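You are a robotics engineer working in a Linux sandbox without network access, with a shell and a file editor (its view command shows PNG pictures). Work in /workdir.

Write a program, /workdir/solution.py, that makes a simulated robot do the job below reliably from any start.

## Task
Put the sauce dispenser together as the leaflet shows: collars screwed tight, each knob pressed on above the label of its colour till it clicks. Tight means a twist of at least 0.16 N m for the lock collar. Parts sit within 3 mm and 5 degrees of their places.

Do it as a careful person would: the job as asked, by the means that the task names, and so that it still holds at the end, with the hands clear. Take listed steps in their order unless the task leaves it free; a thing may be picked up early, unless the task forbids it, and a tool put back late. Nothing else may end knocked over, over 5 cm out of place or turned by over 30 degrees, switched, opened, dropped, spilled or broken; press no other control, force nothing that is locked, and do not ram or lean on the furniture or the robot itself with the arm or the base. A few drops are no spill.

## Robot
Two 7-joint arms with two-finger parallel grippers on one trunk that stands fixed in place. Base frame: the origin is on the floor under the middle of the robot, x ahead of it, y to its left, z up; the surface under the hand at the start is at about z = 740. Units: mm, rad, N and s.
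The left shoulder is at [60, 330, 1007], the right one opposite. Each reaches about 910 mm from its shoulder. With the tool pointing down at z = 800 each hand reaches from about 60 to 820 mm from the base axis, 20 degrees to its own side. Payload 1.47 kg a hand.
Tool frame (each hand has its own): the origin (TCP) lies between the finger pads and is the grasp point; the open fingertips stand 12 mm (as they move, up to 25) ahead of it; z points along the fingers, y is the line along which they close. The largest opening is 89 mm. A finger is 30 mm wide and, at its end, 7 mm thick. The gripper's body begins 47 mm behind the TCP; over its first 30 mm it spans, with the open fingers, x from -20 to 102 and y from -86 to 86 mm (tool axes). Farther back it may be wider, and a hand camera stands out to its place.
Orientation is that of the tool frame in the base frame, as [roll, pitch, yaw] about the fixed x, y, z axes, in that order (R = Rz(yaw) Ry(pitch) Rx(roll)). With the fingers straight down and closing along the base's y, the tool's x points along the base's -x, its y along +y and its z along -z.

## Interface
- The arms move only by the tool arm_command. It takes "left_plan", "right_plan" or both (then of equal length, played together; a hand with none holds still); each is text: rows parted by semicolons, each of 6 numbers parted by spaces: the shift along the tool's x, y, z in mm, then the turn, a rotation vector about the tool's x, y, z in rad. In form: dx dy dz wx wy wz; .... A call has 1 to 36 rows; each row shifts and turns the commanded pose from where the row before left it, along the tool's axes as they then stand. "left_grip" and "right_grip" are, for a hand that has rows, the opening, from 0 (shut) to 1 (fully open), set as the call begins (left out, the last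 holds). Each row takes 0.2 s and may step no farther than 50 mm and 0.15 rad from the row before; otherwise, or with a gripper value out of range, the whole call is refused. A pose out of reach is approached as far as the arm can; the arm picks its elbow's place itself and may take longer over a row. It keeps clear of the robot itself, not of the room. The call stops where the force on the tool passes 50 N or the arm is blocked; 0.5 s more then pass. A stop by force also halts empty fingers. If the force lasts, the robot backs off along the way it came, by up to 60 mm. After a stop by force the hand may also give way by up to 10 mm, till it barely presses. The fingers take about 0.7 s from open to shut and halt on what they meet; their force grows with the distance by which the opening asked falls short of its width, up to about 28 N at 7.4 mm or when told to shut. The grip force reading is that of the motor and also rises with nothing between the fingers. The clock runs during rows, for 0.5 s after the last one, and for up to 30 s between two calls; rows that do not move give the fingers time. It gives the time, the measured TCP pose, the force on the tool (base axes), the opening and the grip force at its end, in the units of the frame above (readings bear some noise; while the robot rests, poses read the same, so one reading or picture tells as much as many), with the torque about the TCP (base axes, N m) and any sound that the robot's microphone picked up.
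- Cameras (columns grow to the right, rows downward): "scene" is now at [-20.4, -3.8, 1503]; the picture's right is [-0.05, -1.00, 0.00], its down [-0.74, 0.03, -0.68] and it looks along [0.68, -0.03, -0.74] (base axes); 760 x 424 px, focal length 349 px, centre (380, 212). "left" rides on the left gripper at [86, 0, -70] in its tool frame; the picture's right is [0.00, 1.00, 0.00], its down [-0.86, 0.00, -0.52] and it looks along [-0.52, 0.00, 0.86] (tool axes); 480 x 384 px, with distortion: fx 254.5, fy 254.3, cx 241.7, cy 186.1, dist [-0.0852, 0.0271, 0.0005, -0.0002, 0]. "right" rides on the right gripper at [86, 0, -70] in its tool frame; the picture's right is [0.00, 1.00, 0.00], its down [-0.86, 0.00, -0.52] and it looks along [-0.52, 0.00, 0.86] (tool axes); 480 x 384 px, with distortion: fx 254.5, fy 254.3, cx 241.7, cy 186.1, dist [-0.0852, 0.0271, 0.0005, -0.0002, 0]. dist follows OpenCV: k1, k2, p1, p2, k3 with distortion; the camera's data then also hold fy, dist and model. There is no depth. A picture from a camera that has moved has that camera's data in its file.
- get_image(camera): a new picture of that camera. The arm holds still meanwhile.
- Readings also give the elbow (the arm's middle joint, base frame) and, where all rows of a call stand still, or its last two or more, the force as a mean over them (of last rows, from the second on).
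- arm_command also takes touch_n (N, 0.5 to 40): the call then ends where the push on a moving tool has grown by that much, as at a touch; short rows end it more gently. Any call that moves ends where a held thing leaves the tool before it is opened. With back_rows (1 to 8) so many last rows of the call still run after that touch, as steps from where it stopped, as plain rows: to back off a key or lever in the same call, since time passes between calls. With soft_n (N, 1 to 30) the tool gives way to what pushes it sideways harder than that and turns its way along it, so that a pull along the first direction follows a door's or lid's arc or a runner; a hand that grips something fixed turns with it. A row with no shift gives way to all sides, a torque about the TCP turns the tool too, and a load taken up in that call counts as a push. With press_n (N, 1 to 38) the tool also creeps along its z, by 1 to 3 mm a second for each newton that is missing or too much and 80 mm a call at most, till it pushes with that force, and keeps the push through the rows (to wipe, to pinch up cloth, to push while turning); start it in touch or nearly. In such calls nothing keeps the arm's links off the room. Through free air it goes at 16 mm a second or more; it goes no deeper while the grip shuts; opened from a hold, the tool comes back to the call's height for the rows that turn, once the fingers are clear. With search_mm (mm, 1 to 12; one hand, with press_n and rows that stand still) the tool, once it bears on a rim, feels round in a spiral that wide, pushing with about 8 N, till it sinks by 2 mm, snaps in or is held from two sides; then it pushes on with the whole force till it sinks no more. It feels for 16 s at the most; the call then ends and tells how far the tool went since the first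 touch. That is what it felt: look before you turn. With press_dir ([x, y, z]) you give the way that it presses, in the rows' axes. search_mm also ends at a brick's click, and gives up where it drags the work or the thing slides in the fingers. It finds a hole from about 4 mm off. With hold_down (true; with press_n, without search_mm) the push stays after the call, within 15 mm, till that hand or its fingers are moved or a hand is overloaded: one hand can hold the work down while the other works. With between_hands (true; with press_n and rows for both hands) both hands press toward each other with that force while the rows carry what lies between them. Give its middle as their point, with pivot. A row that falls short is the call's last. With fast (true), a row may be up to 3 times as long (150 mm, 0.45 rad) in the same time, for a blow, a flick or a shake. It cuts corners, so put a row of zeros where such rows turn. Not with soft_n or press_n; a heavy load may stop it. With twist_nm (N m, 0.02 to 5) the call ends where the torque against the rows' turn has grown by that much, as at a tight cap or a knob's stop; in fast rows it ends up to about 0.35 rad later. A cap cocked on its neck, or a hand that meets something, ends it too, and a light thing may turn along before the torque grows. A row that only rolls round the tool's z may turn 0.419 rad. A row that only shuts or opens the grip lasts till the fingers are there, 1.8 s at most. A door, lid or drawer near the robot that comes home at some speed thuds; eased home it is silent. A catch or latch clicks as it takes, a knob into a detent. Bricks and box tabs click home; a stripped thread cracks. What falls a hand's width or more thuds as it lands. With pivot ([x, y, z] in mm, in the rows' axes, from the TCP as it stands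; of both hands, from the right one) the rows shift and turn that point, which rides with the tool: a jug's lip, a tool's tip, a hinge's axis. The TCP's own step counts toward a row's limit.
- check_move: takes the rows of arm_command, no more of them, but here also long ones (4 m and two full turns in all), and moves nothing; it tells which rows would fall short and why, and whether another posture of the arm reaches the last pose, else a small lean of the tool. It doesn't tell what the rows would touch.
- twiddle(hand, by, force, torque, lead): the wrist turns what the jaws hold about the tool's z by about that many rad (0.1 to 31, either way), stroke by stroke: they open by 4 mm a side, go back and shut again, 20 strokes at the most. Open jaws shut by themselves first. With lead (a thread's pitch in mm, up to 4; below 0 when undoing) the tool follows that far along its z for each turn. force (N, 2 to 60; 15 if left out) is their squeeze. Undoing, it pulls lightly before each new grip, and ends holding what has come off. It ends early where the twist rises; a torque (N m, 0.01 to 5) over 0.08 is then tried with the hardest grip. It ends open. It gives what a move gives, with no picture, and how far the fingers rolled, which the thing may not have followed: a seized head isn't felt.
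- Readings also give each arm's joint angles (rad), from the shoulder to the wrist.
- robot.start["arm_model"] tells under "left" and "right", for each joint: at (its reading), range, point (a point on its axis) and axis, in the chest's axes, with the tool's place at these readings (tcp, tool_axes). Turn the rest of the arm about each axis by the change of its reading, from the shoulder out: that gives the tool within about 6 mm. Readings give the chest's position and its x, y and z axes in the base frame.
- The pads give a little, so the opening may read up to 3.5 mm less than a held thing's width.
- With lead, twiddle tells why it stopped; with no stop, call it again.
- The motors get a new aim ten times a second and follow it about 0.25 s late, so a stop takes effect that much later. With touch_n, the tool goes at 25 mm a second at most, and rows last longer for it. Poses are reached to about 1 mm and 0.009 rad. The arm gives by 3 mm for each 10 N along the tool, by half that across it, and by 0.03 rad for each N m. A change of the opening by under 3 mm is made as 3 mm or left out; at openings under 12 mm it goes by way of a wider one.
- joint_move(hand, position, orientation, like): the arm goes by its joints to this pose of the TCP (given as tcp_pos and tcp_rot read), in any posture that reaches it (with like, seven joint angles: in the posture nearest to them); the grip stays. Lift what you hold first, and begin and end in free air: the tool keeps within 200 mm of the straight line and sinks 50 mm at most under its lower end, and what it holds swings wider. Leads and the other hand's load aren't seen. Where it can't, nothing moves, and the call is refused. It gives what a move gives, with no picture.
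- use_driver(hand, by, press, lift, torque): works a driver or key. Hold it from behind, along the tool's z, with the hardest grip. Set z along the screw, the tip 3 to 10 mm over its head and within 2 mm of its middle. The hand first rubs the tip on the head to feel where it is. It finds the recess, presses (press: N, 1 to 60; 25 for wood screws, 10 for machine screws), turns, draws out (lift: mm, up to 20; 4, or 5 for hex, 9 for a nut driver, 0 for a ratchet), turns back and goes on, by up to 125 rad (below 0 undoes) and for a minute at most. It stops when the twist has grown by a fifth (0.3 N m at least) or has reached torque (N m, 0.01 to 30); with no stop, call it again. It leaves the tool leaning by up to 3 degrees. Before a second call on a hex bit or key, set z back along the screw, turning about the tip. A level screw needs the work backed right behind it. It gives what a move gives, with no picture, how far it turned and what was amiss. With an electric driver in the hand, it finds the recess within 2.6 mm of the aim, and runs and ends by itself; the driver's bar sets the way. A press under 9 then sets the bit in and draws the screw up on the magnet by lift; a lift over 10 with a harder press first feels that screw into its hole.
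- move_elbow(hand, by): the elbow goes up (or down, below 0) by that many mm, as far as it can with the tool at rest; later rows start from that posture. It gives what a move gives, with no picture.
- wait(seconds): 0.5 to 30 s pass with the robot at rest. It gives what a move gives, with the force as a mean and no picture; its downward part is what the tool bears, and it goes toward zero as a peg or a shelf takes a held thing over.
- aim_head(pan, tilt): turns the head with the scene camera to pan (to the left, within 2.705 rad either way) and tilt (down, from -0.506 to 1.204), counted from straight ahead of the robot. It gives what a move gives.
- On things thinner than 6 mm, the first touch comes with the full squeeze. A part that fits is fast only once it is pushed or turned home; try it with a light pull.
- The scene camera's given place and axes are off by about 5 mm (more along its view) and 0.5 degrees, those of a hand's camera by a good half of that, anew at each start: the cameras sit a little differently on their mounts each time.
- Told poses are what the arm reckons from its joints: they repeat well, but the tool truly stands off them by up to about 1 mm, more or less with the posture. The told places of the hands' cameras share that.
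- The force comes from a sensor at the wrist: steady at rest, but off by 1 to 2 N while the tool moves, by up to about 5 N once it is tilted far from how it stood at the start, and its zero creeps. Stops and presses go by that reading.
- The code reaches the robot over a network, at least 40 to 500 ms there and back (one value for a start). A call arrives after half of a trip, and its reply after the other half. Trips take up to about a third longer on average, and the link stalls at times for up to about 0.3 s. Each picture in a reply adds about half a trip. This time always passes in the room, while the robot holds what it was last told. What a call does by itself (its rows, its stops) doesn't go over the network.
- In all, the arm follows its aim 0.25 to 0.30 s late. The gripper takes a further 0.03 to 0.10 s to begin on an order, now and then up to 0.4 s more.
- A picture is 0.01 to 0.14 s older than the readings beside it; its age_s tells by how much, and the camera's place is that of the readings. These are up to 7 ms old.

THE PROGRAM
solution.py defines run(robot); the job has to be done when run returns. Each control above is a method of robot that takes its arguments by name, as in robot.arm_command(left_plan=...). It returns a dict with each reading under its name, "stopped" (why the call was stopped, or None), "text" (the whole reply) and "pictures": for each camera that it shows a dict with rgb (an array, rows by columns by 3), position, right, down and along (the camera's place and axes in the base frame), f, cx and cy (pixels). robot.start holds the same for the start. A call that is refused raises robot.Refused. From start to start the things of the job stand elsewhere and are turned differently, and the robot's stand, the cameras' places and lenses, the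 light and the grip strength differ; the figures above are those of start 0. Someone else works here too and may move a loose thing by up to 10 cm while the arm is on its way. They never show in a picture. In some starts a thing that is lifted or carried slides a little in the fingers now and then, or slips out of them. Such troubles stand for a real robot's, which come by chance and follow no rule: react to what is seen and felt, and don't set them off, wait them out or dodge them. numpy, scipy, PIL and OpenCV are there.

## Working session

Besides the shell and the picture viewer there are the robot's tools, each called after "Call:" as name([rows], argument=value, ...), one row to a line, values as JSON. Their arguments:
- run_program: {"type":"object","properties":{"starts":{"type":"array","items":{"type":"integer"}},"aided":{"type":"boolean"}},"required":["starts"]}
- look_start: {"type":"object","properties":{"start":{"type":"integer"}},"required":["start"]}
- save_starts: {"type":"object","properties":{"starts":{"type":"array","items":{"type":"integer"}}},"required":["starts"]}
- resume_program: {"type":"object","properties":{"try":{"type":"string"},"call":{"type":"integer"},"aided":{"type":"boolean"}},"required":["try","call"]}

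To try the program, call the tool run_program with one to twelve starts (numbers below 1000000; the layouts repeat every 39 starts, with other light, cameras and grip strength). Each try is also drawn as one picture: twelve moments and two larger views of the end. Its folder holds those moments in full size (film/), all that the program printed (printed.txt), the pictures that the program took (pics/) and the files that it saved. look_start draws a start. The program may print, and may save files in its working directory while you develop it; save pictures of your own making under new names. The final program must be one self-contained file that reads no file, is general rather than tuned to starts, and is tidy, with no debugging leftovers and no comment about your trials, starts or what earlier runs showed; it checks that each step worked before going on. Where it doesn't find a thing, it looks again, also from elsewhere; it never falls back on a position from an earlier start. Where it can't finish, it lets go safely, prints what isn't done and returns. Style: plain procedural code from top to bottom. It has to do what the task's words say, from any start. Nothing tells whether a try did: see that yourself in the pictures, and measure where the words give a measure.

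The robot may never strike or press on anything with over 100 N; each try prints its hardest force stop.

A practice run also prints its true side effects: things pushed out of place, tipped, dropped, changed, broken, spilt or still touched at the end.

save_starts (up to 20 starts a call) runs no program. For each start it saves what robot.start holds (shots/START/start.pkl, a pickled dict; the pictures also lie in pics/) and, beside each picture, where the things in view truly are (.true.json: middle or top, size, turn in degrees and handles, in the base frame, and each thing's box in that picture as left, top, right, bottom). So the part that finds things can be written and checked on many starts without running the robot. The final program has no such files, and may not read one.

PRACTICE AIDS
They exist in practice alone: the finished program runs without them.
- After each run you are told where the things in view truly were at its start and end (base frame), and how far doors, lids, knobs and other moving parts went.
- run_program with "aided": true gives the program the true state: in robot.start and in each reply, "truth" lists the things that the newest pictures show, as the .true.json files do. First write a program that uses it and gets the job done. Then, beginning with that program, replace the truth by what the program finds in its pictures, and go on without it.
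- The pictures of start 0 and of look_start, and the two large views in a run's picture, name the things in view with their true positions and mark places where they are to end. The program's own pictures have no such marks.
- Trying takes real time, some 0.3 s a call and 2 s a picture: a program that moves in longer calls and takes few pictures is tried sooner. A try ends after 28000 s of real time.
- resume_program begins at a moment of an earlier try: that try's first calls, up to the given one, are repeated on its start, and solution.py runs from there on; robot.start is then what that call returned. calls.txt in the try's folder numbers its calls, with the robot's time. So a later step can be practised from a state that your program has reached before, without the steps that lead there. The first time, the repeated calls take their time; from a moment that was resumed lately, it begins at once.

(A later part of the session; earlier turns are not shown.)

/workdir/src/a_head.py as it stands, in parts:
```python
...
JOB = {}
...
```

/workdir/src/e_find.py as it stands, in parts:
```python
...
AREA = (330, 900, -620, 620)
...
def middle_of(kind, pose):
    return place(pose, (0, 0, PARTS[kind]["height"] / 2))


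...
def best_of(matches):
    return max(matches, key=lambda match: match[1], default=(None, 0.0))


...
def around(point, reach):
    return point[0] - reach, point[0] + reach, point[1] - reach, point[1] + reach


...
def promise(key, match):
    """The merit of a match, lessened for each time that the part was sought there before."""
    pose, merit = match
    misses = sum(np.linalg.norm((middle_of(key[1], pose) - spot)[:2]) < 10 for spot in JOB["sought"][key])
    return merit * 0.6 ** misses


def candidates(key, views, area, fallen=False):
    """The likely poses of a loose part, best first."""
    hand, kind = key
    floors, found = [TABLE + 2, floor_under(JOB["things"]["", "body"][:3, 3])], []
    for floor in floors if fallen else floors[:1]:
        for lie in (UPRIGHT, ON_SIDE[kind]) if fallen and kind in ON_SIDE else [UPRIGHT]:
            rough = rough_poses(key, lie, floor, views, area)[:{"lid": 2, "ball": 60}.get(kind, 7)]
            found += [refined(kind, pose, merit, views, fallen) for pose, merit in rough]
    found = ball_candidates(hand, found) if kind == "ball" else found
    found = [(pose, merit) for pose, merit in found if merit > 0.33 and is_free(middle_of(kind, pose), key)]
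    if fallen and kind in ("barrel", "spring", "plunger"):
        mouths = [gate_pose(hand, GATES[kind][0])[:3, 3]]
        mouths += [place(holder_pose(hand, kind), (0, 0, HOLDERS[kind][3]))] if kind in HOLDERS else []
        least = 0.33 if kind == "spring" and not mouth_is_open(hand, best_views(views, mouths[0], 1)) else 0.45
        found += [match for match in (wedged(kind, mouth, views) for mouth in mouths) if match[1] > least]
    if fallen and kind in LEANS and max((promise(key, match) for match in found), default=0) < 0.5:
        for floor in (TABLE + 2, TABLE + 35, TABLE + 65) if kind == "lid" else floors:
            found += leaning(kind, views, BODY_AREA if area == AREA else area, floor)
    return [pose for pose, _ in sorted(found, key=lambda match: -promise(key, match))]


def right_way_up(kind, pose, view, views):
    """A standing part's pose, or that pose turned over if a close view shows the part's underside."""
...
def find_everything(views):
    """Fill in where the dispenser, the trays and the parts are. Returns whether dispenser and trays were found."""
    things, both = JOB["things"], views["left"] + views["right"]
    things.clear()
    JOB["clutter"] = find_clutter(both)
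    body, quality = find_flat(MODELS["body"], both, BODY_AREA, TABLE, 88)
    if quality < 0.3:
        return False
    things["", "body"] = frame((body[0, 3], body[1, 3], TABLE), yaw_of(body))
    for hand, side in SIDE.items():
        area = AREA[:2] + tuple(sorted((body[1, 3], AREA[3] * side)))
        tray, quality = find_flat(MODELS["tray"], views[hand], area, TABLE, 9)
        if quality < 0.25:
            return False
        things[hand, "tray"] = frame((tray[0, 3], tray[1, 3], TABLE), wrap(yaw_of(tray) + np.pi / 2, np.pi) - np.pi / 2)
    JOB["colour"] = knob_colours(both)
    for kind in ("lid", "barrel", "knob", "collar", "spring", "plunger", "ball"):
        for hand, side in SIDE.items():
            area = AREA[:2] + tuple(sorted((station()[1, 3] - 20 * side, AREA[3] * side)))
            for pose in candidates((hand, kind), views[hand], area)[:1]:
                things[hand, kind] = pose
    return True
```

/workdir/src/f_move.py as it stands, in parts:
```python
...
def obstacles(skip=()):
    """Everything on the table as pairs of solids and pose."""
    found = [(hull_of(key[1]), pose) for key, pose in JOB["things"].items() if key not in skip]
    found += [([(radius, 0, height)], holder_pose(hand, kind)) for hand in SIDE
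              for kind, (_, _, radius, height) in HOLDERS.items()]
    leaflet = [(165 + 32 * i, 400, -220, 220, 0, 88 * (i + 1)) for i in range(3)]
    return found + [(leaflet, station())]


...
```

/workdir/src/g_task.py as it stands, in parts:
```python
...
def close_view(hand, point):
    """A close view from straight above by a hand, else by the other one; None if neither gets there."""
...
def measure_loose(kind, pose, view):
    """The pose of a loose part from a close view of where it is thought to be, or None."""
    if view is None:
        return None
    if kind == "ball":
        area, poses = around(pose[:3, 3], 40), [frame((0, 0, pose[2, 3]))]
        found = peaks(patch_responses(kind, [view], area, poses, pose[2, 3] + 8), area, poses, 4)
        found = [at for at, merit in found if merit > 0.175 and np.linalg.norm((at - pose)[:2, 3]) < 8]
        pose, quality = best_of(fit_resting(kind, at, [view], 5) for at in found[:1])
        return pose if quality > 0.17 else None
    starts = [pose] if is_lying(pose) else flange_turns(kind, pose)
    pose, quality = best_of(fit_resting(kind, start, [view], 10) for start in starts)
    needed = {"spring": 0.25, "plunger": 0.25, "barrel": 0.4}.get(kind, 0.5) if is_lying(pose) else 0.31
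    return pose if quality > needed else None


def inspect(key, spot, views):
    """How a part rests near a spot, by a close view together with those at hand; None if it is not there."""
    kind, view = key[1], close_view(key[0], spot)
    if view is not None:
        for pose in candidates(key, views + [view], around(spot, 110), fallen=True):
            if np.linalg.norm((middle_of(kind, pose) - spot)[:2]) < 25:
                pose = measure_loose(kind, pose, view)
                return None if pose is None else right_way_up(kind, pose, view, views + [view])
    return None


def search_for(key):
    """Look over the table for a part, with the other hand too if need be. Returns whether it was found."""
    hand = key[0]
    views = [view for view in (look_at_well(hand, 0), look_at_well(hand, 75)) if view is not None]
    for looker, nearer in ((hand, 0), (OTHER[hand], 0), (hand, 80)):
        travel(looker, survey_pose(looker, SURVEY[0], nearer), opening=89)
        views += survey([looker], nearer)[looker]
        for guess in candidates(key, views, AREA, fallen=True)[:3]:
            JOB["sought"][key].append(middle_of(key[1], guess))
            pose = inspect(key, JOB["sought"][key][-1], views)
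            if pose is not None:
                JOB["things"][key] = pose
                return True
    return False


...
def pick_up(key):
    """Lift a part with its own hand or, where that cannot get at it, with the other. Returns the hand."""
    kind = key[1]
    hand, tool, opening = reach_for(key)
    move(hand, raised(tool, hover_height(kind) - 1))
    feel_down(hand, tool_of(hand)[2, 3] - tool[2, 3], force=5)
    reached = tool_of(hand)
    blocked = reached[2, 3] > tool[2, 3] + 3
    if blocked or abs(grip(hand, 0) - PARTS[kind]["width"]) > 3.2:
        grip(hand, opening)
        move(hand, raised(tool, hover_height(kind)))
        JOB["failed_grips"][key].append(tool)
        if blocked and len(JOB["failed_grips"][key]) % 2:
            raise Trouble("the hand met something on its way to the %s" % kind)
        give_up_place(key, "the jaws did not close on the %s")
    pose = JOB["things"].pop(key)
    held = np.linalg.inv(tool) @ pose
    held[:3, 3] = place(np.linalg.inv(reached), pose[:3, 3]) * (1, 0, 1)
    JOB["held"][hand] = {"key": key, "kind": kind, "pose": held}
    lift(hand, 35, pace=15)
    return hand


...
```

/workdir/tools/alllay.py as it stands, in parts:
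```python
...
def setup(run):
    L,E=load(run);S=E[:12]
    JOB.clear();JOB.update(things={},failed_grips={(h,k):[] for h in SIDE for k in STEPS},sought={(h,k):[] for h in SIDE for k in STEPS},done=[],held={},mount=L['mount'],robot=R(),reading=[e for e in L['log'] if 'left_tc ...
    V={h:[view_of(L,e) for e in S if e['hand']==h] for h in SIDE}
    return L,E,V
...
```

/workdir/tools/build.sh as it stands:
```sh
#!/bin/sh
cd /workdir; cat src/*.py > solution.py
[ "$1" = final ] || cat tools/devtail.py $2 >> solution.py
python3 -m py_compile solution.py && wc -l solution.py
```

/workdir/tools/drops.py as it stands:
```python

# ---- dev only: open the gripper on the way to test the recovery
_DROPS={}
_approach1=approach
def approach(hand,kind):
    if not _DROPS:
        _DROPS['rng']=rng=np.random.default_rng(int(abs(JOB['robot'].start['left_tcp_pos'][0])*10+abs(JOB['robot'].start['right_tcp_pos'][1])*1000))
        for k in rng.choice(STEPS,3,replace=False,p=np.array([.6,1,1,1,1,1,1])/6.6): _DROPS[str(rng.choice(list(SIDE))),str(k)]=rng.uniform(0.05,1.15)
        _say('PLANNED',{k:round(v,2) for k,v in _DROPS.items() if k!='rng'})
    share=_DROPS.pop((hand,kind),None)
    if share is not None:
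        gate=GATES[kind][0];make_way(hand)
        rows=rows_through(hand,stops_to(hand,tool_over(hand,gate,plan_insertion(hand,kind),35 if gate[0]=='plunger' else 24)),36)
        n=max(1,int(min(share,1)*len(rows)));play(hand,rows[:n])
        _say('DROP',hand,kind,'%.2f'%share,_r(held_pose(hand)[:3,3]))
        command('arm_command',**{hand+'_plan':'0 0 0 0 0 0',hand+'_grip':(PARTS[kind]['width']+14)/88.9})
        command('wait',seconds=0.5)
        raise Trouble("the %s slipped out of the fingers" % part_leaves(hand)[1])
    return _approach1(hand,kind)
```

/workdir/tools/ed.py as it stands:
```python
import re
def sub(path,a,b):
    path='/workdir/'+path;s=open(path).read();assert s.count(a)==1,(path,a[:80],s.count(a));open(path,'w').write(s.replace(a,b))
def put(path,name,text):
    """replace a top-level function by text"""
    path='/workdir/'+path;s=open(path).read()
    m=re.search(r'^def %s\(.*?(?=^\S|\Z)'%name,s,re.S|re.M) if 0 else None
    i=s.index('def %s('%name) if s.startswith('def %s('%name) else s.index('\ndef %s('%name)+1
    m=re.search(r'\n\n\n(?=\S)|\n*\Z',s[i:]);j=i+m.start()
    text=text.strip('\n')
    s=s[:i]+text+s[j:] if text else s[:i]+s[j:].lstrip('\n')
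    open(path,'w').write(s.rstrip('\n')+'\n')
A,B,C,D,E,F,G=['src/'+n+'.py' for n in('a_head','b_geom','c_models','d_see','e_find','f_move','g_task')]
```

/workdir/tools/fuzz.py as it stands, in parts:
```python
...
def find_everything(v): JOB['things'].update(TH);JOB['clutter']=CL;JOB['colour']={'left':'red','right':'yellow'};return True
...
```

```bash
cd /workdir; grep -B8 -A3 "TROUBLE" runs/028_start116/log.txt | cut -c1-220; echo; grep -n "" runs/028_start115/log.txt | sed -n 1,150p | cut -c1-190
```

```text
 673.0 #423 HEARD snap
 677.7 #425 DONE left knob
 683.6 #428 GRASP right ('right', 'knob') [437.27, -376.27, 769.78, -0.12, -0.07, -0.55] tw -0.00 open 53 cost 31
 692.4 #432   loose knob q 0.79 [445.6, -377.4, 751.5] err [-0.4, 0.6, 0.5] yaw 0.0 tilt 0.0/0
 696.0 #434   feel free z 769.6 F [-0.4, 0.7, -0.7] T [-0.1, -0.19, -0.12] w 52.8
 705.2 #439   held knob q 0.57 err [-0.1, 0.6, 1.2] yaw 0.0 tilt 1.1/0
 705.2 #439   seated plunger q 0.96 [632.1, -45.8, 827.4] err [0.1, 0.8, 0.9] yaw 0.0 tilt 0.4/0
 710.7 #442   feel free foot [632.2, -46.4, 914.9] F [-0.2, 1.1, -0.3] T [-0.12, -0.14, -0.13] w 35.7
 716.3 #446 TROUBLE in ('press_knob', 'right') the arm did not get where it was sent: out of reach
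 716.3 #447 CHECK right hand would fall short: row 8, 9, 10 (row 8: joint 1, 6 at its end (1 is at the shoulder); short by 29.0 mm and 0.035 rad; another posture of the arm reaches the last pose)
 721.1 #451 CHECK right hand would fall short: row 7, 8, 9 (row 7: joint 1, 6 at its end (1 is at the shoulder); short by 19.0 mm and 0.052 rad; another posture of the arm reaches the last pose)
 728.2 #453 POSTURE right True [0.2, 0.2, -0.52, 1.56, 0.1, 1.41, -0.34]

1:  27.4 #20 FOUND True missing []
2:  45.8 #25   body q 0.83 err [-0.7, 0.5, -1.1] yaw -0.1 tilt 0.0/0
3:  45.8 #25 SLIDE [-102  -18    0]
4:  53.7 #28   feel free z 822.9 F [-0.1, 0.4, 0.1] T [-0.07, -0.03, -0.01] w 34.0
5:  67.8 #36   body q 0.85 err [-0.8, 0.8, -1.7] yaw -0.3 tilt 0.0/0
6:  75.3 #41   body q 0.88 err [1.2, 0.3, -1.0] yaw -0.6 tilt 0.0/0
7:  75.3 #42 GRASP left ('left', 'lid') [715.14, 212.16, 793.32, -0.01, 0.0, -0.0] tw 0.17 open 29 cost 0
8:  80.2 #45   loose lid q 0.83 [774.2, 211.2, 775.6] err [1.2, -0.6, -1.4] yaw 0.2 tilt 0.0/0
9:  85.1 #47   feel free z 794.3 F [-0.3, -0.1, -0.2] T [0.02, -0.06, 0.0] w 28.9
10:  86.3 #49 STOP stopped in row 4 (left hand): the held thing left the tool; the commanded pose is now the measured one
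11:  87.9 #49 TROUBLE in ('pick_up',) the lid slipped out of the fingers
12: 130.9 #74   loose lid q 0.86 [767.4, 211.5, 775.3] err [0.4, -0.2, -1.7] yaw -0.2 tilt 0.0/0
13: 130.9 #74   inspect ('left', 'lid') [767.9, 211.6, 774.7] True
14: 130.9 #74 SEARCHED ('left', 'lid') True [767.4, 211.5, 775.3] err [0.4, -0.2, -1.7] yaw -0.2 tilt 0.0/0
15: 159.9 #77   body q 0.87 err [1.2, 0.1, -1.2] yaw -0.5 tilt 0.0/0
16: 159.9 #78 GRASP left ('left', 'lid') [708.94, 212.71, 793.7, -0.02, -0.0, 0.0] tw 0.16 open 29 cost 0
17: 164.8 #81   loose lid q 0.83 [768.1, 211.2, 775.4] err [1.1, -0.5, -1.6] yaw -0.2 tilt 0.0/0
18: 169.1 #83   feel free z 794.5 F [0.1, 0.2, 0.4] T [-0.02, 0.01, 0.0] w 28.9
19: 171.2 #85 STOP stopped in row 4 (left hand): the held thing left the tool; the commanded pose is now the measured one
20: 172.8 #85 TROUBLE in ('pick_up',) the lid slipped out of the fingers
21: 240.7 #110   loose lid q 0.43 [783.4, 212.8, 775.6] err [21.4, -1.1, -1.4] yaw 0.2 tilt 0.0/0
22: 240.7 #110   inspect ('left', 'lid') [762.6, 213.0, 774.6] True
23: 240.7 #110 SEARCHED ('left', 'lid') True [783.4, 212.8, 775.6] err [21.4, -1.1, -1.4] yaw 0.2 tilt 0.0/0
24: 268.5 #113   body q 0.88 err [1.0, 0.4, -1.3] yaw -0.6 tilt 0.0/0
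25: 268.5 #114 GRASP left ('left', 'lid') [724.89, 213.57, 793.99, -0.01, 0.0, -0.0] tw 0.16 open 29 cost 0
26: 273.4 #117   loose lid q 0.39 [781.4, 212.7, 775.4] err [19.4, -1.1, -1.6] yaw -0.1 tilt 0.0/0
27: 278.2 #119   feel free z 793.8 F [0.1, -0.3, 0.5] T [0.03, 0.02, -0.01] w 29.3
28: 287.5 #124   held lid q 0.13 err [-3.2, 16.5, -1.5] yaw -0.6 tilt 0.4/0
29: 289.9 #127   held lid q 0.16 err [-3.9, 17.4, -1.7] yaw -0.6 tilt 0.7/0
30: 289.9 #127   seated body q 0.89 [606.0, -77.6, 738.7] err [1.0, 0.4, -1.3] yaw -0.6 tilt 0.0/0
31: 294.6 #129   feel touched foot [547.4, -88.3, 826.5] F [0.2, -0.7, -1.3] T [0.02, 0.02, -0.02] w 12.0
32: 295.6 #131   held lid q 0.13 err [-3.9, 16.9, -1.2] yaw -0.7 tilt 0.1/0
33: 295.6 #131   seated body q 0.87 [606.0, -77.7, 739.0] err [1.0, 0.3, -1.0] yaw -0.7 tilt 0.0/0
34: 300.3 #134   feel touched foot [547.0, -89.3, 826.3] F [0.0, -0.2, -1.2] T [-0.04, -0.02, -0.01] w 12.0
35: 301.4 #136   held lid q 0.14 err [-3.7, 17.2, -1.6] yaw -0.5 tilt 0.0/0
36: 301.4 #136   seated body q 0.89 [606.0, -77.6, 738.7] err [1.0, 0.4, -1.3] yaw -0.6 tilt 0.0/0
37: 307.6 #141   feel touched foot [546.4, -87.8, 826.3] F [-0.1, -0.3, -1.3] T [0.0, -0.02, 0.0] w 12.0
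38: 308.7 #143   held lid q 0.13 err [-3.3, 16.9, -1.2] yaw -0.1 tilt 0.1/1
39: 308.7 #143   seated body q 0.88 [606.0, -77.7, 738.9] err [1.0, 0.3, -1.1] yaw -0.7 tilt 0.0/0
40: 312.3 #145   feel touched foot [547.4, -87.3, 826.8] F [-0.2, -0.7, -1.1] T [0.04, -0.01, -0.01] w 12.0
41: 313.3 #147   held lid q 0.14 err [-2.6, 14.7, -1.8] yaw -0.0 tilt 0.2/0
42: 313.3 #147   seated body q 0.87 [606.0, -77.7, 739.0] err [1.0, 0.3, -1.0] yaw -0.7 tilt 0.0/0
43: 317.2 #149   feel touched foot [547.8, -91.0, 826.2] F [-0.1, -0.3, -1.0] T [-0.02, 0.0, 0.0] w 12.0
44: 318.2 #151   held lid q 0.16 err [-3.4, 16.0, -1.3] yaw -0.7 tilt 0.2/1
45: 318.2 #151   seated body q 0.89 [606.0, -77.7, 738.9] err [1.0, 0.3, -1.1] yaw -0.6 tilt 0.0/0
46: 324.4 #156   feel touched foot [547.0, -90.4, 826.3] F [-0.1, -0.4, -1.3] T [0.01, -0.03, -0.01] w 12.0
47: 325.6 #158   held lid q 0.14 err [-2.8, 14.7, -2.5] yaw -0.3 tilt 0.4/1
48: 325.6 #158   seated body q 0.87 [605.9, -77.7, 739.0] err [0.9, 0.3, -1.0] yaw -0.7 tilt 0.0/0
49: 331.9 #163   feel touched foot [546.1, -87.2, 826.2] F [-0.2, 0.1, -1.5] T [-0.06, -0.04, -0.01] w 12.0
50: 332.9 #165   held lid q 0.14 err [-2.9, 14.2, -1.6] yaw -0.1 tilt 0.4/0
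51: 332.9 #165   seated body q 0.89 [606.0, -77.6, 738.8] err [1.0, 0.4, -1.2] yaw -0.6 tilt 0.0/0
52: 338.4 #169   feel touched foot [547.2, -89.6, 825.9] F [-0.6, 0.2, 0.8] T [0.0, -0.07, 0.01] w 12.0
53: 339.5 #171   held lid q 0.15 err [-2.6, 14.7, -1.1] yaw -0.6 tilt 0.0/0
54: 339.5 #171   seated body q 0.89 [606.0, -77.7, 738.8] err [1.0, 0.3, -1.2] yaw -0.6 tilt 0.0/0
55: 345.7 #176   feel touched foot [547.4, -86.2, 826.2] F [0.1, -0.3, -1.4] T [-0.02, 0.01, -0.02] w 12.0
56: 346.8 #178   held lid q 0.14 err [-2.9, 13.5, -1.2] yaw -0.5 tilt 0.0/1
57: 346.8 #178   seated body q 0.88 [606.0, -77.7, 738.9] err [1.0, 0.3, -1.1] yaw -0.6 tilt 0.0/0
58: 351.1 #181   feel touched foot [544.4, -89.2, 826.8] F [0.0, 0.0, -1.1] T [-0.02, 0.02, 0.0] w 12.0
59: 352.2 #183   held lid q 0.13 err [-3.2, 13.6, -1.7] yaw -0.5 tilt 0.2/0
60: 352.2 #183   seated body q 0.89 [606.0, -77.6, 738.8] err [1.0, 0.4, -1.2] yaw -0.6 tilt 0.0/0
61: 357.5 #187   feel touched foot [549.1, -89.3, 826.6] F [-0.1, -0.1, -1.3] T [-0.01, -0.02, 0.01] w 12.0
62: 358.5 #189   held lid q 0.16 err [-2.6, 13.9, -1.4] yaw -0.5 tilt 0.5/1
63: 358.5 #189   seated body q 0.88 [606.0, -77.7, 739.0] err [1.0, 0.3, -1.0] yaw -0.7 tilt 0.0/0
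64: 363.1 #192   feel touched foot [546.2, -86.8, 826.2] F [-0.3, 0.0, -1.3] T [-0.06, -0.04, -0.02] w 12.0
65: 364.2 #194   held lid q 0.14 err [-2.3, 13.8, -1.6] yaw 0.0 tilt 0.1/0
66: 364.2 #194   seated body q 0.88 [606.0, -77.7, 739.0] err [1.0, 0.3, -1.0] yaw -0.7 tilt 0.0/0
67: 369.5 #198   feel touched foot [545.8, -89.4, 826.1] F [0.0, 0.1, -1.0] T [-0.08, 0.0, -0.01] w 12.0
68: 370.5 #200   held lid q 0.15 err [-3.7, 14.7, -0.9] yaw 0.0 tilt 0.2/1
69: 370.5 #200   seated body q 0.88 [606.0, -77.7, 738.9] err [1.0, 0.3, -1.1] yaw -0.6 tilt 0.0/0
70: 376.6 #205   feel touched foot [548.4, -88.1, 826.1] F [-0.4, -0.2, -1.2] T [-0.02, -0.06, -0.01] w 12.0
71: 377.6 #207   held lid q 0.13 err [-2.4, 14.1, -1.0] yaw 0.0 tilt 0.4/0
72: 377.6 #207   seated body q 0.89 [606.0, -77.6, 738.8] err [1.0, 0.4, -1.2] yaw -0.6 tilt 0.0/0
73: 377.6 #207 TROUBLE in ('pass_gate', 'left') the lid does not go in
74: 377.6 #208 SETDOWN left [409.17, -166.07, 791.54, -0.96, 0.02, 0.01] (0.0, 0.0)
75: 391.8 #211   feel touched foot [439.7, -209.1, 739.0] F [-0.2, 0.0, -0.9] T [0.03, 0.01, -0.02] w 12.0
76: 404.2 #218   body q 0.88 err [1.1, 0.1, -1.0] yaw -0.6 tilt 0.0/0
77: 404.2 #219 GRASP left ('left', 'lid') [406.2, -161.07, 790.88, -0.96, 0.0, 0.0] tw -0.01 open 29 cost 0
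78: 407.2 #222   loose lid q 0.46 [438.5, -206.7, 771.5] err [6.5, -10.2, -1.5] yaw -0.2 tilt 0.0/0
79: 411.4 #224   feel free z 789.8 F [-0.2, -0.5, 0.7] T [0.08, -0.03, 0.0] w 28.9
80: 421.5 #229   held lid q 0.48 err [-1.8, 10.6, -1.6] yaw -0.5 tilt 0.3/0
81: 423.4 #232   held lid q 0.16 err [-2.2, 10.9, -0.5] yaw -0.7 tilt 0.5/0
82: 423.4 #232   seated body q 0.88 [606.1, -77.8, 738.8] err [1.1, 0.2, -1.2] yaw -0.5 tilt 0.0/0
83: 427.9 #234   feel touched foot [547.5, -89.1, 826.3] F [0.2, -0.2, -0.9] T [-0.02, 0.01, -0.01] w 12.0
84: 429.0 #236   held lid q 0.49 err [-1.4, 8.7, -0.9] yaw -0.6 tilt 0.1/1
85: 429.0 #236   seated body q 0.89 [606.1, -77.9, 738.9] err [1.1, 0.1, -1.1] yaw -0.6 tilt 0.0/0
86: 432.6 #238   feel touched foot [546.1, -88.2, 826.1] F [0.3, 0.1, -1.1] T [-0.05, 0.05, 0.0] w 12.0
87: 433.7 #240   held lid q 0.14 err [-1.6, 9.5, -1.6] yaw -0.5 tilt 0.2/1
88: 433.7 #240   seated body q 0.88 [606.1, -77.9, 738.9] err [1.1, 0.1, -1.1] yaw -0.6 tilt 0.0/0
89: 439.1 #244   feel touched foot [547.5, -87.9, 826.8] F [0.1, 0.2, -0.9] T [-0.04, 0.0, 0.01] w 12.0
90: 440.1 #246   held lid q 0.13 err [-1.7, 8.9, -1.9] yaw -0.1 tilt 0.3/0
91: 440.1 #246   seated body q 0.88 [606.1, -77.8, 738.8] err [1.1, 0.2, -1.2] yaw -0.5 tilt 0.0/0
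92: 444.6 #249   feel touched foot [547.7, -90.5, 826.4] F [0.1, 0.1, -1.0] T [-0.03, -0.03, 0.0] w 12.0
93: 445.7 #251   held lid q 0.48 err [-1.7, 7.9, -2.2] yaw 0.1 tilt 0.2/1
94: 445.7 #251   seated body q 0.88 [606.1, -77.9, 738.8] err [1.1, 0.1, -1.2] yaw -0.5 tilt 0.0/0
95: 451.9 #256   feel touched foot [547.3, -90.7, 826.4] F [0.2, 0.0, -0.8] T [-0.05, -0.02, 0.01] w 12.0
96: 452.9 #258   held lid q 0.50 err [-0.9, 6.5, -1.9] yaw 0.1 tilt 0.3/1
97: 452.9 #258   seated body q 0.88 [606.1, -77.8, 738.8] err [1.1, 0.2, -1.2] yaw -0.5 tilt 0.0/0
98: 458.3 #262   feel touched foot [546.7, -87.6, 826.7] F [-0.1, -0.1, -0.9] T [-0.05, -0.05, -0.01] w 12.0
99: 459.4 #264   held lid q 0.49 err [-1.4, 6.9, -0.9] yaw -0.6 tilt 0.3/0
100: 459.4 #264   seated body q 0.88 [606.1, -77.9, 738.8] err [1.1, 0.1, -1.2] yaw -0.5 tilt 0.0/0
101: 462.9 #266   feel touched foot [546.4, -90.3, 826.2] F [-0.1, 0.1, -1.1] T [-0.07, 0.0, -0.01] w 12.0
102: 463.9 #268   held lid q 0.51 err [-1.8, 7.1, -1.9] yaw -0.1 tilt 0.1/0
103: 463.9 #268   seated body q 0.88 [606.1, -77.8, 738.8] err [1.1, 0.2, -1.2] yaw -0.5 tilt 0.0/0
104: 467.7 #270   feel touched foot [547.5, -86.7, 826.2] F [-0.3, 0.4, -0.7] T [-0.09, 0.01, 0.0] w 12.0
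105: 468.8 #272   held lid q 0.51 err [-0.7, 4.8, -1.8] yaw -0.5 tilt 0.1/1
106: 468.8 #272   seated body q 0.89 [606.1, -77.9, 738.9] err [1.1, 0.1, -1.1] yaw -0.6 tilt 0.0/0
107: 473.1 #275   feel touched foot [548.4, -89.0, 826.5] F [0.0, 0.3, -1.2] T [-0.07, 0.03, -0.01] w 12.0
108: 474.2 #277   held lid q 0.68 err [-0.3, -0.7, -0.5] yaw -0.8 tilt 0.4/0
109: 474.2 #277   seated body q 0.87 [606.1, -78.0, 739.2] err [1.1, -0.0, -0.8] yaw -0.7 tilt 0.0/0
110: 478.6 #280   feel free foot [545.4, -86.0, 822.4] F [-0.4, -0.5, 0.7] T [0.12, -0.1, 0.0] w 12.0
111: 480.3 #281   feel touched foot [545.6, -86.0, 821.1] F [0.0, -0.3, -1.0] T [0.01, -0.02, -0.02] w 12.0
112: 490.4 #286   seen lid 1 q 0.78 [546.0, -85.3, 824.0] err [-0.4, 0.2, -0.3] yaw -0.1 tilt 3.2/3
113: 492.0 #289   seen lid 2 q 0.79 [545.5, -85.4, 824.0] err [-0.5, 0.1, -0.4] yaw -0.0 tilt 3.2/3
114: 492.0 #289   check_seat left lid False
115: 492.0 #289 TROUBLE in ('make_fast', 'left', 'lid') the lid is not seen in its place
116: 500.4 #294   seen lid 1 q 0.78 [545.5, -85.4, 823.6] err [-0.7, 0.3, -0.6] yaw -0.2 tilt 2.9/3
117: 502.1 #297   seen lid 2 q 0.79 [545.7, -85.1, 824.0] err [-0.6, 0.2, -0.4] yaw -0.0 tilt 3.5/3
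118: 502.1 #297   check_seat left lid False
119: 503.3 #300   body q 0.49 err [0.3, -1.6, 0.6] yaw -0.1 tilt 0.0/0
120: 503.3 #301 GRASP left ('left', 'lid') [556.3, -142.2, 871.17, -1.38, -0.14, -0.04] tw -0.62 open 29 cost 7
121: 506.7 #304   loose lid q 0.74 [546.1, -86.8, 855.9] err [-0.2, 0.4, -1.0] yaw 0.1 tilt 3.5/3
122: 511.0 #306   feel free z 869.5 F [0.3, 0.1, 0.7] T [0.01, 0.07, -0.02] w 28.3
123: 515.3 #311   held lid q 0.74 err [-0.3, -0.1, -0.3] yaw 0.1 tilt 0.5/0
124: 516.9 #314   held lid q 0.73 err [-0.1, -0.4, -0.2] yaw -0.4 tilt 0.1/0
125: 516.9 #314   seated body q 0.87 [604.9, -77.3, 740.1] err [-0.1, 0.7, 0.1] yaw -0.4 tilt 0.0/0
126: 523.4 #319   feel free foot [546.1, -88.1, 821.2] F [0.1, -0.2, -1.5] T [-0.03, 0.01, -0.01] w 12.0
127: 529.4 #324   seen lid 1 q 0.84 [546.5, -88.1, 820.0] err [-0.6, 0.1, -1.6] yaw -0.3 tilt 0.5/0
128: 531.1 #327   seen lid 2 q 0.80 [546.7, -88.4, 820.1] err [-0.6, -0.2, -1.4] yaw -0.3 tilt 0.1/0
129: 531.1 #327   seated lid q 0.82 [546.8, -88.6, 820.3] err [-0.6, -0.5, -1.3] yaw -0.3 tilt 0.1/0
130: 531.1 #327   check_seat left lid True
131: 531.1 #327 DONE left lid
132: 538.9 #332   body q 0.74 err [-0.4, 1.0, -0.8] yaw -0.5 tilt 0.0/0
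133: 538.9 #333 GRASP right ('right', 'lid') [716.07, -377.59, 794.19, -0.0, -0.0, 0.0] tw 0.07 open 29 cost 0
134: 542.6 #336   loose lid q 0.82 [775.1, -377.5, 775.6] err [0.1, 0.5, -1.4] yaw -0.1 tilt 0.0/0
135: 546.9 #338   feel free z 794.0 F [-0.7, 0.1, 0.6] T [-0.03, -0.11, -0.01] w 29.3
136: 556.3 #343   held lid q 0.75 err [-0.0, 0.7, -0.8] yaw 0.2 tilt 4.7/4
137: 558.2 #346   held lid q 0.71 err [0.5, 0.7, -0.4] yaw -0.1 tilt 0.1/0
138: 558.2 #346   seated body q 0.88 [604.5, -77.2, 738.6] err [-0.5, 0.8, -1.4] yaw -0.4 tilt 0.0/0
139: 562.6 #348   feel free foot [663.5, -66.4, 821.1] F [-0.4, 0.0, -1.2] T [-0.11, -0.09, -0.01] w 12.0
140: 570.2 #353   seen lid 1 q 0.78 [663.7, -67.1, 819.4] err [-0.7, -0.0, -2.2] yaw 0.4 tilt 0.3/0
141: 572.1 #356   seen lid 2 q 0.77 [663.3, -67.1, 819.7] err [-0.9, 0.0, -1.9] yaw 0.5 tilt 0.3/0
142: 572.1 #356   seated lid q 0.78 [663.2, -67.0, 819.6] err [-1.1, 0.2, -1.9] yaw 0.5 tilt 0.1/0
143: 572.1 #356   check_seat right lid True
144: 572.1 #356 DONE right lid
145: 572.1 #357 GRASP right ('right', 'barrel') [801.81, -265.28, 857.79, 0.09, 0.02, -0.2] tw 0.00 open 50 cost 13
146: 576.3 #360   loose barrel q 0.67 [809.3, -264.6, 798.8] err [-0.7, 0.4, -0.2] yaw 0.3 tilt 0.0/0
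147: 580.5 #362   feel free z 856.4 F [-0.3, 0.2, 0.9] T [-0.04, 0.0, -0.02] w 50.0
148: 587.5 #367   held barrel q 0.32 err [-0.8, -0.0, 0.0] yaw 0.2 tilt 0.2/0
149: 587.5 #367   seated lid q 0.73 [663.3, -67.1, 819.5] err [-1.0, 0.1, -2.0] yaw 0.5 tilt 0.3/0
150: 593.6 #371   feel free foot [663.2, -67.7, 825.2] F [0.0, 0.2, 0.1] T [0.0, 0.04, 0.0] w 32.9
```

```bash
cd /workdir; cat runs/02[4-8]*/log.txt | python3 -c "
import sys,re,numpy as np,collections
T=collections.defaultdict(list);F=collections.defaultdict(list)
for l in sys.stdin:
    m=re.search(r'(loose|held|seated|seen) (\w+) (?:\d )?q ([\d.]+).*err \[(.*?)\].*tilt ([\d.]+)/',l)
    if not m: continue
    e=np.array([float(x) for x in m.group(4).split(',')]);k=m.group(1),m.group(2),'up' if float(m.group(5))<10 else 'tilt'
    (T if np.linalg.norm(e[:2])<4 else F)[k].append(float(m.group(3)))
for k in sorted(T):
    if k[0]!='held' or k[1] not in('ball','spring'): print(k,len(T[k]),np.round(np.percentile(T[k],[0,2,10,50]),2),'false',len(F[k]),sorted(F[k])[::-1][:8])
"
```

```text
('held', 'barrel', 'up') 288 [0.12 0.21 0.33 0.42] false 1 [0.42]
('held', 'collar', 'up') 169 [0.1  0.21 0.23 0.27] false 0 []
('held', 'knob', 'up') 67 [0.25 0.26 0.3  0.33] false 0 []
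('held', 'lid', 'tilt') 2 [0.18 0.18 0.18 0.2 ] false 0 []
('held', 'lid', 'up') 243 [0.13 0.16 0.2  0.66] false 26 [0.51, 0.51, 0.5, 0.49, 0.49, 0.48, 0.48, 0.16]
('held', 'plunger', 'up') 81 [0.28 0.35 0.36 0.45] false 2 [0.31, 0.29]
('loose', 'ball', 'up') 116 [0.22 0.28 0.34 0.46] false 26 [0.72, 0.66, 0.66, 0.65, 0.65, 0.64, 0.63, 0.54]
('loose', 'barrel', 'tilt') 69 [0.54 0.55 0.55 0.64] false 0 []
('loose', 'barrel', 'up') 138 [0.33 0.4  0.52 0.68] false 0 []
('loose', 'collar', 'tilt') 4 [0.6  0.6  0.62 0.67] false 9 [0.4, 0.4, 0.38, 0.37, 0.35, 0.35, 0.35, 0.27]
('loose', 'collar', 'up') 98 [0.51 0.57 0.61 0.66] false 0 []
('loose', 'knob', 'tilt') 10 [0.59 0.59 0.6  0.64] false 0 []
('loose', 'knob', 'up') 96 [0.56 0.6  0.69 0.77] false 0 []
('loose', 'lid', 'tilt') 6 [0.7  0.7  0.7  0.74] false 0 []
('loose', 'lid', 'up') 124 [0.67 0.75 0.78 0.82] false 3 [0.46, 0.43, 0.39]
('loose', 'plunger', 'tilt') 29 [0.25 0.26 0.28 0.33] false 12 [0.37, 0.34, 0.33, 0.33, 0.31, 0.31, 0.3, 0.3]
('loose', 'plunger', 'up') 101 [0.41 0.47 0.56 0.64] false 1 [0.42]
('loose', 'spring', 'tilt') 8 [0.4  0.4  0.41 0.43] false 0 []
('loose', 'spring', 'up') 240 [0.42 0.46 0.49 0.6 ] false 1 [0.5]
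('seated', 'barrel', 'up') 728 [0.35 0.58 0.64 0.72] false 42 [0.46, 0.45, 0.45, 0.43, 0.43, 0.42, 0.42, 0.42]
('seated', 'body', 'up') 163 [0.46 0.65 0.81 0.88] false 0 []
('seated', 'lid', 'up') 442 [0.5  0.61 0.68 0.77] false 0 []
('seated', 'plunger', 'up') 304 [0.24 0.38 0.62 0.86] false 41 [0.68, 0.65, 0.61, 0.6, 0.59, 0.52, 0.5, 0.45]
('seen', 'barrel', 'up') 176 [0.52 0.56 0.64 0.71] false 0 []
('seen', 'collar', 'up') 4 [0.57 0.57 0.58 0.61] false 0 []
('seen', 'knob', 'up') 6 [0.61 0.62 0.66 0.73] false 0 []
('seen', 'lid', 'up') 190 [0.51 0.6  0.69 0.77] false 0 []
('seen', 'plunger', 'up') 136 [0.6  0.68 0.72 0.78] false 1 [0.5]
```

```bash
cd /workdir; grep -H "seated \(barrel\|plunger\)\|loose spring\|loose plunger\|seen plunger\|held barrel" runs/02[5-8]*/log.txt | python3 -c "
import sys,re,numpy as np,collections
c=collections.Counter();ex={}
for l in sys.stdin:
    m=re.search(r'runs/(\S+)/log.*(loose|held|seated|seen) (\w+) (?:\d )?q ([\d.]+).*err \[(.*?)\].*tilt ([\d.]+)/',l)
    if not m: continue
    e=np.array([float(x) for x in m.group(5).split(',')])
    if 4<np.linalg.norm(e[:2])<60: k=m.group(1,2,3);c[k]+=1;ex[k]=l.split(':',1)[1].strip()[:120]
for k in c: print(k,c[k],ex[k])
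"
```

```text
('026_start59', 'seen', 'plunger') 1 582.5 #343   seen plunger 1 q 0.50 [620.6, -19.6, 838.1] err [13.8, -4.2, 8.5] yaw 0.0 tilt 3.2/35
('026_start66', 'loose', 'plunger') 8 977.5 #603   loose plunger q 0.29 [609.9, 159.7, 749.7] err [-43.1, -31.3, -4.3] yaw 0.0 tilt 94.9/95
('027_start62', 'seated', 'barrel') 1 985.4 #509   seated barrel q 0.46 [477.4, 70.7, 757.1] err [33.3, 39.7, -58.0] yaw -39.3 tilt 0.1/2
('027_start65', 'loose', 'plunger') 4 1067.8 #519   loose plunger q 0.31 [625.2, -246.3, 782.2] err [-2.8, 7.7, 27.2] yaw 0.0 tilt 43.9/87
('027_start71', 'loose', 'spring') 1 426.4 #311   loose spring q 0.50 [575.3, -88.0, 892.7] err [3.3, -3.0, 5.7] yaw 0.0 tilt 3.8/0
```

```bash
cd /workdir; cat > /tmp/e.py <<'EOF'
exec(open('/workdir/tools/ed.py').read())
sub(E,'''    """The likely poses of a loose part, best first."""''','''    """The likely poses of a loose part, each with its merit."""''')
sub(E,'''    return [pose for pose, _ in sorted(found, key=lambda match: -promise(key, match))]
''','''    return found
''')
sub(E,'''            for pose in candidates((hand, kind), views[hand], area)[:1]:
                things[hand, kind] = pose
''','''            found = candidates((hand, kind), views[hand], area)
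            if found:
                things[hand, kind] = best_of(found)[0]
''')
put(G,'inspect','''def inspect(key, spot, views):
    """How a part rests near a spot, by a close view together with those at hand; None if it is not there."""
    kind, view = key[1], close_view(key[0], spot)
    found = [] if view is None else candidates(key, views + [view], around(spot, 110), fallen=True)
    found = [match for match in found if np.linalg.norm((middle_of(kind, match[0]) - spot)[:2]) < 25]
    pose = measure_loose(kind, best_of(found)[0], view) if found else None
    return None if pose is None else right_way_up(kind, pose, view, views + [view])
''')
sub(G,'''        for guess in candidates(key, views, AREA, fallen=True)[:3]:
            JOB["sought"][key].append(middle_of(key[1], guess))
            pose = inspect(key, JOB["sought"][key][-1], views)
''','''        for guess, _ in sorted(candidates(key, views, AREA, fallen=True), key=lambda match: -promise(key, match))[:3]:
            pose = inspect(key, middle_of(key[1], guess), views)
            JOB["sought"][key].append(middle_of(key[1], guess))
''')
sub(G,'''    pose = JOB["things"].pop(key)
    held =''','''    pose, JOB["sought"][key] = JOB["things"].pop(key), []
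    held =''')
sub(G,'''    return pose if quality > needed else None
''','''    return pose if quality > (0.55 if kind == "lid" else needed) else None
''')
EOF
python3 /tmp/e.py; grep -n "candidates(" tools/*.py | cut -c1-140; tools/build.sh; (timeout 560 python3 tools/cover.py barrel spring collar > /tmp/c1.txt 2>&1 &  timeout 560 python3 tools/cover.py plunger ball knob > /tmp/c2.txt 2>&1; wait); cat /tmp/c1.txt /tmp/c2.txt
```

```text
tools/fuzz.py:51:def candidates(key,views,area,fallen=False):
2081 solution.py
barrel 48 48 130s
  none 025_start18 ('left', 'spring') [815.49  -2.09 752.  ] body gap 137 dist 825
spring 47 48 78s
collar 48 48 47s
  none 025_start3 ('left', 'plunger') [602.01  36.42 749.71] body gap 28 dist 616
  none 026_start60 ('right', 'plunger') [ 852.38 -371.96  749.71] body gap 270 dist 793
plunger 46 48 121s
ball 48 48 135s
knob 48 48 51s
```

```bash
cd /workdir; sed -i 's|p=np.array(\[.6,1,1,1,1,1,1\])/6.6|p=np.array([1.5,1.5,1,1,1.3,1,1])/8.3|; s|=rng.uniform(0.05,1.15)|=1.15*rng.uniform()**1.4|' tools/drops.py; sed -n 45,62p tools/fuzz.py
```

```text
def find_everything(v): JOB['things'].update(TH);JOB['clutter']=CL;JOB['colour']={'left':'red','right':'yellow'};return True
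def read_labels(v,b): return frame((rng.choice([0,0,80]),0,0))@b,{'red':-60,'yellow':60},rng.uniform(.15,.9)
def find_flat(*a): return JOB['things']['','body'],rng.uniform(.2,.8)
def bore_contrast(h,k,v): return (2 if v is not JOB['overhead'][h] and rng.random()<.85 else 1)
def patch_responses(kind,views,area,poses,level,colour=None):
    R=np.zeros((1,40,40),np.float32);R[0,20,20]=rng.random()<.9;return R
def candidates(key,views,area,fallen=False):
    k=key[1];lies=[UPRIGHT]+[l[k] for l in(ON_SIDE,UPSIDE_DOWN) if k in l]
    c=(rng.uniform(400,480),rng.uniform(-300,300),0) if area==AREA else ((area[0]+area[1])/2,(area[2]+area[3])/2,0)
    return [frame(c)@resting(k,lies[rng.integers(len(lies))],TABLE,rng.uniform(-3,3))]*int(rng.random()<.9)
errs=collections.Counter();t0=time.time();seed=int(sys.argv[1])
while time.time()-t0<float(sys.argv[2]):
    rng=np.random.default_rng(seed);seed+=1;o=io.StringIO();m=Mock()
    try:
        with contextlib.redirect_stdout(o): (_run0 if '_run0' in globals() else run)(m)
        print(seed-1,len(JOB['done']),m.n,len(o.getvalue().splitlines()),[l for l in o.getvalue().splitlines() if 'Stopped' in l],flush=True)
    except Exception: print(seed-1,''.join(traceback.format_exc().splitlines(True)[-7:]),flush=True)
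```

```bash
cd /workdir; sed -i 's|return \[frame(c)@resting(k,lies\[rng.integers(len(lies))\],TABLE,rng.uniform(-3,3))\]\*int|return [(frame(c)@resting(k,lies[rng.integers(len(lies))],TABLE,rng.uniform(-3,3)),.6)]*int|' tools/fuzz.py; tools/build.sh; timeout 200 python3 tools/fuzz.py 10 80 2>&1 | tail -8; cat > /tmp/a.py <<'EOF'
import sys;sys.argv=['x'];exec(open('tools/cover.py').read().split("if __name__=='__main__':\n    if")[0])
L,E,V=setup('028_start115');JOB['sought']=collections.defaultdict(list) if 'collections' in globals() else {}
print(find_everything(V),{k:np.round(p[:3,3]) for k,p in JOB['things'].items()})
EOF
python3 /tmp/a.py | cut -c1-900; tools/build.sh dev tools/drops.py
```

```text
2081 solution.py
10 14 313 5 []
11 14 356 6 []
12 14 314 5 []
13 14 318 5 []
14 14 379 10 []
True {('', 'body'): array([706., -56., 740.]), ('left', 'tray'): array([718., 169., 740.]), ('right', 'tray'): array([ 719., -335.,  740.]), ('left', 'lid'): array([774., 211., 742.]), ('right', 'lid'): array([ 775., -378.,  743.]), ('left', 'barrel'): array([808.,  97., 744.]), ('right', 'barrel'): array([ 810., -265.,  745.]), ('left', 'knob'): array([568., 367., 741.]), ('right', 'knob'): array([ 538., -330.,  741.]), ('left', 'collar'): array([532., 241., 740.]), ('right', 'collar'): array([ 608., -361.,  745.]), ('left', 'spring'): array([619.,  78., 744.]), ('right', 'spring'): array([ 720., -290.,  745.]), ('left', 'plunger'): array([668., 117., 745.]), ('right', 'plunger'): array([ 622., -241.,  745.]), ('left', 'ball'): array([650., 235., 744.]), ('right', 'ball'): array([ 614., -305.,  746.])}
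2100 solution.py
```

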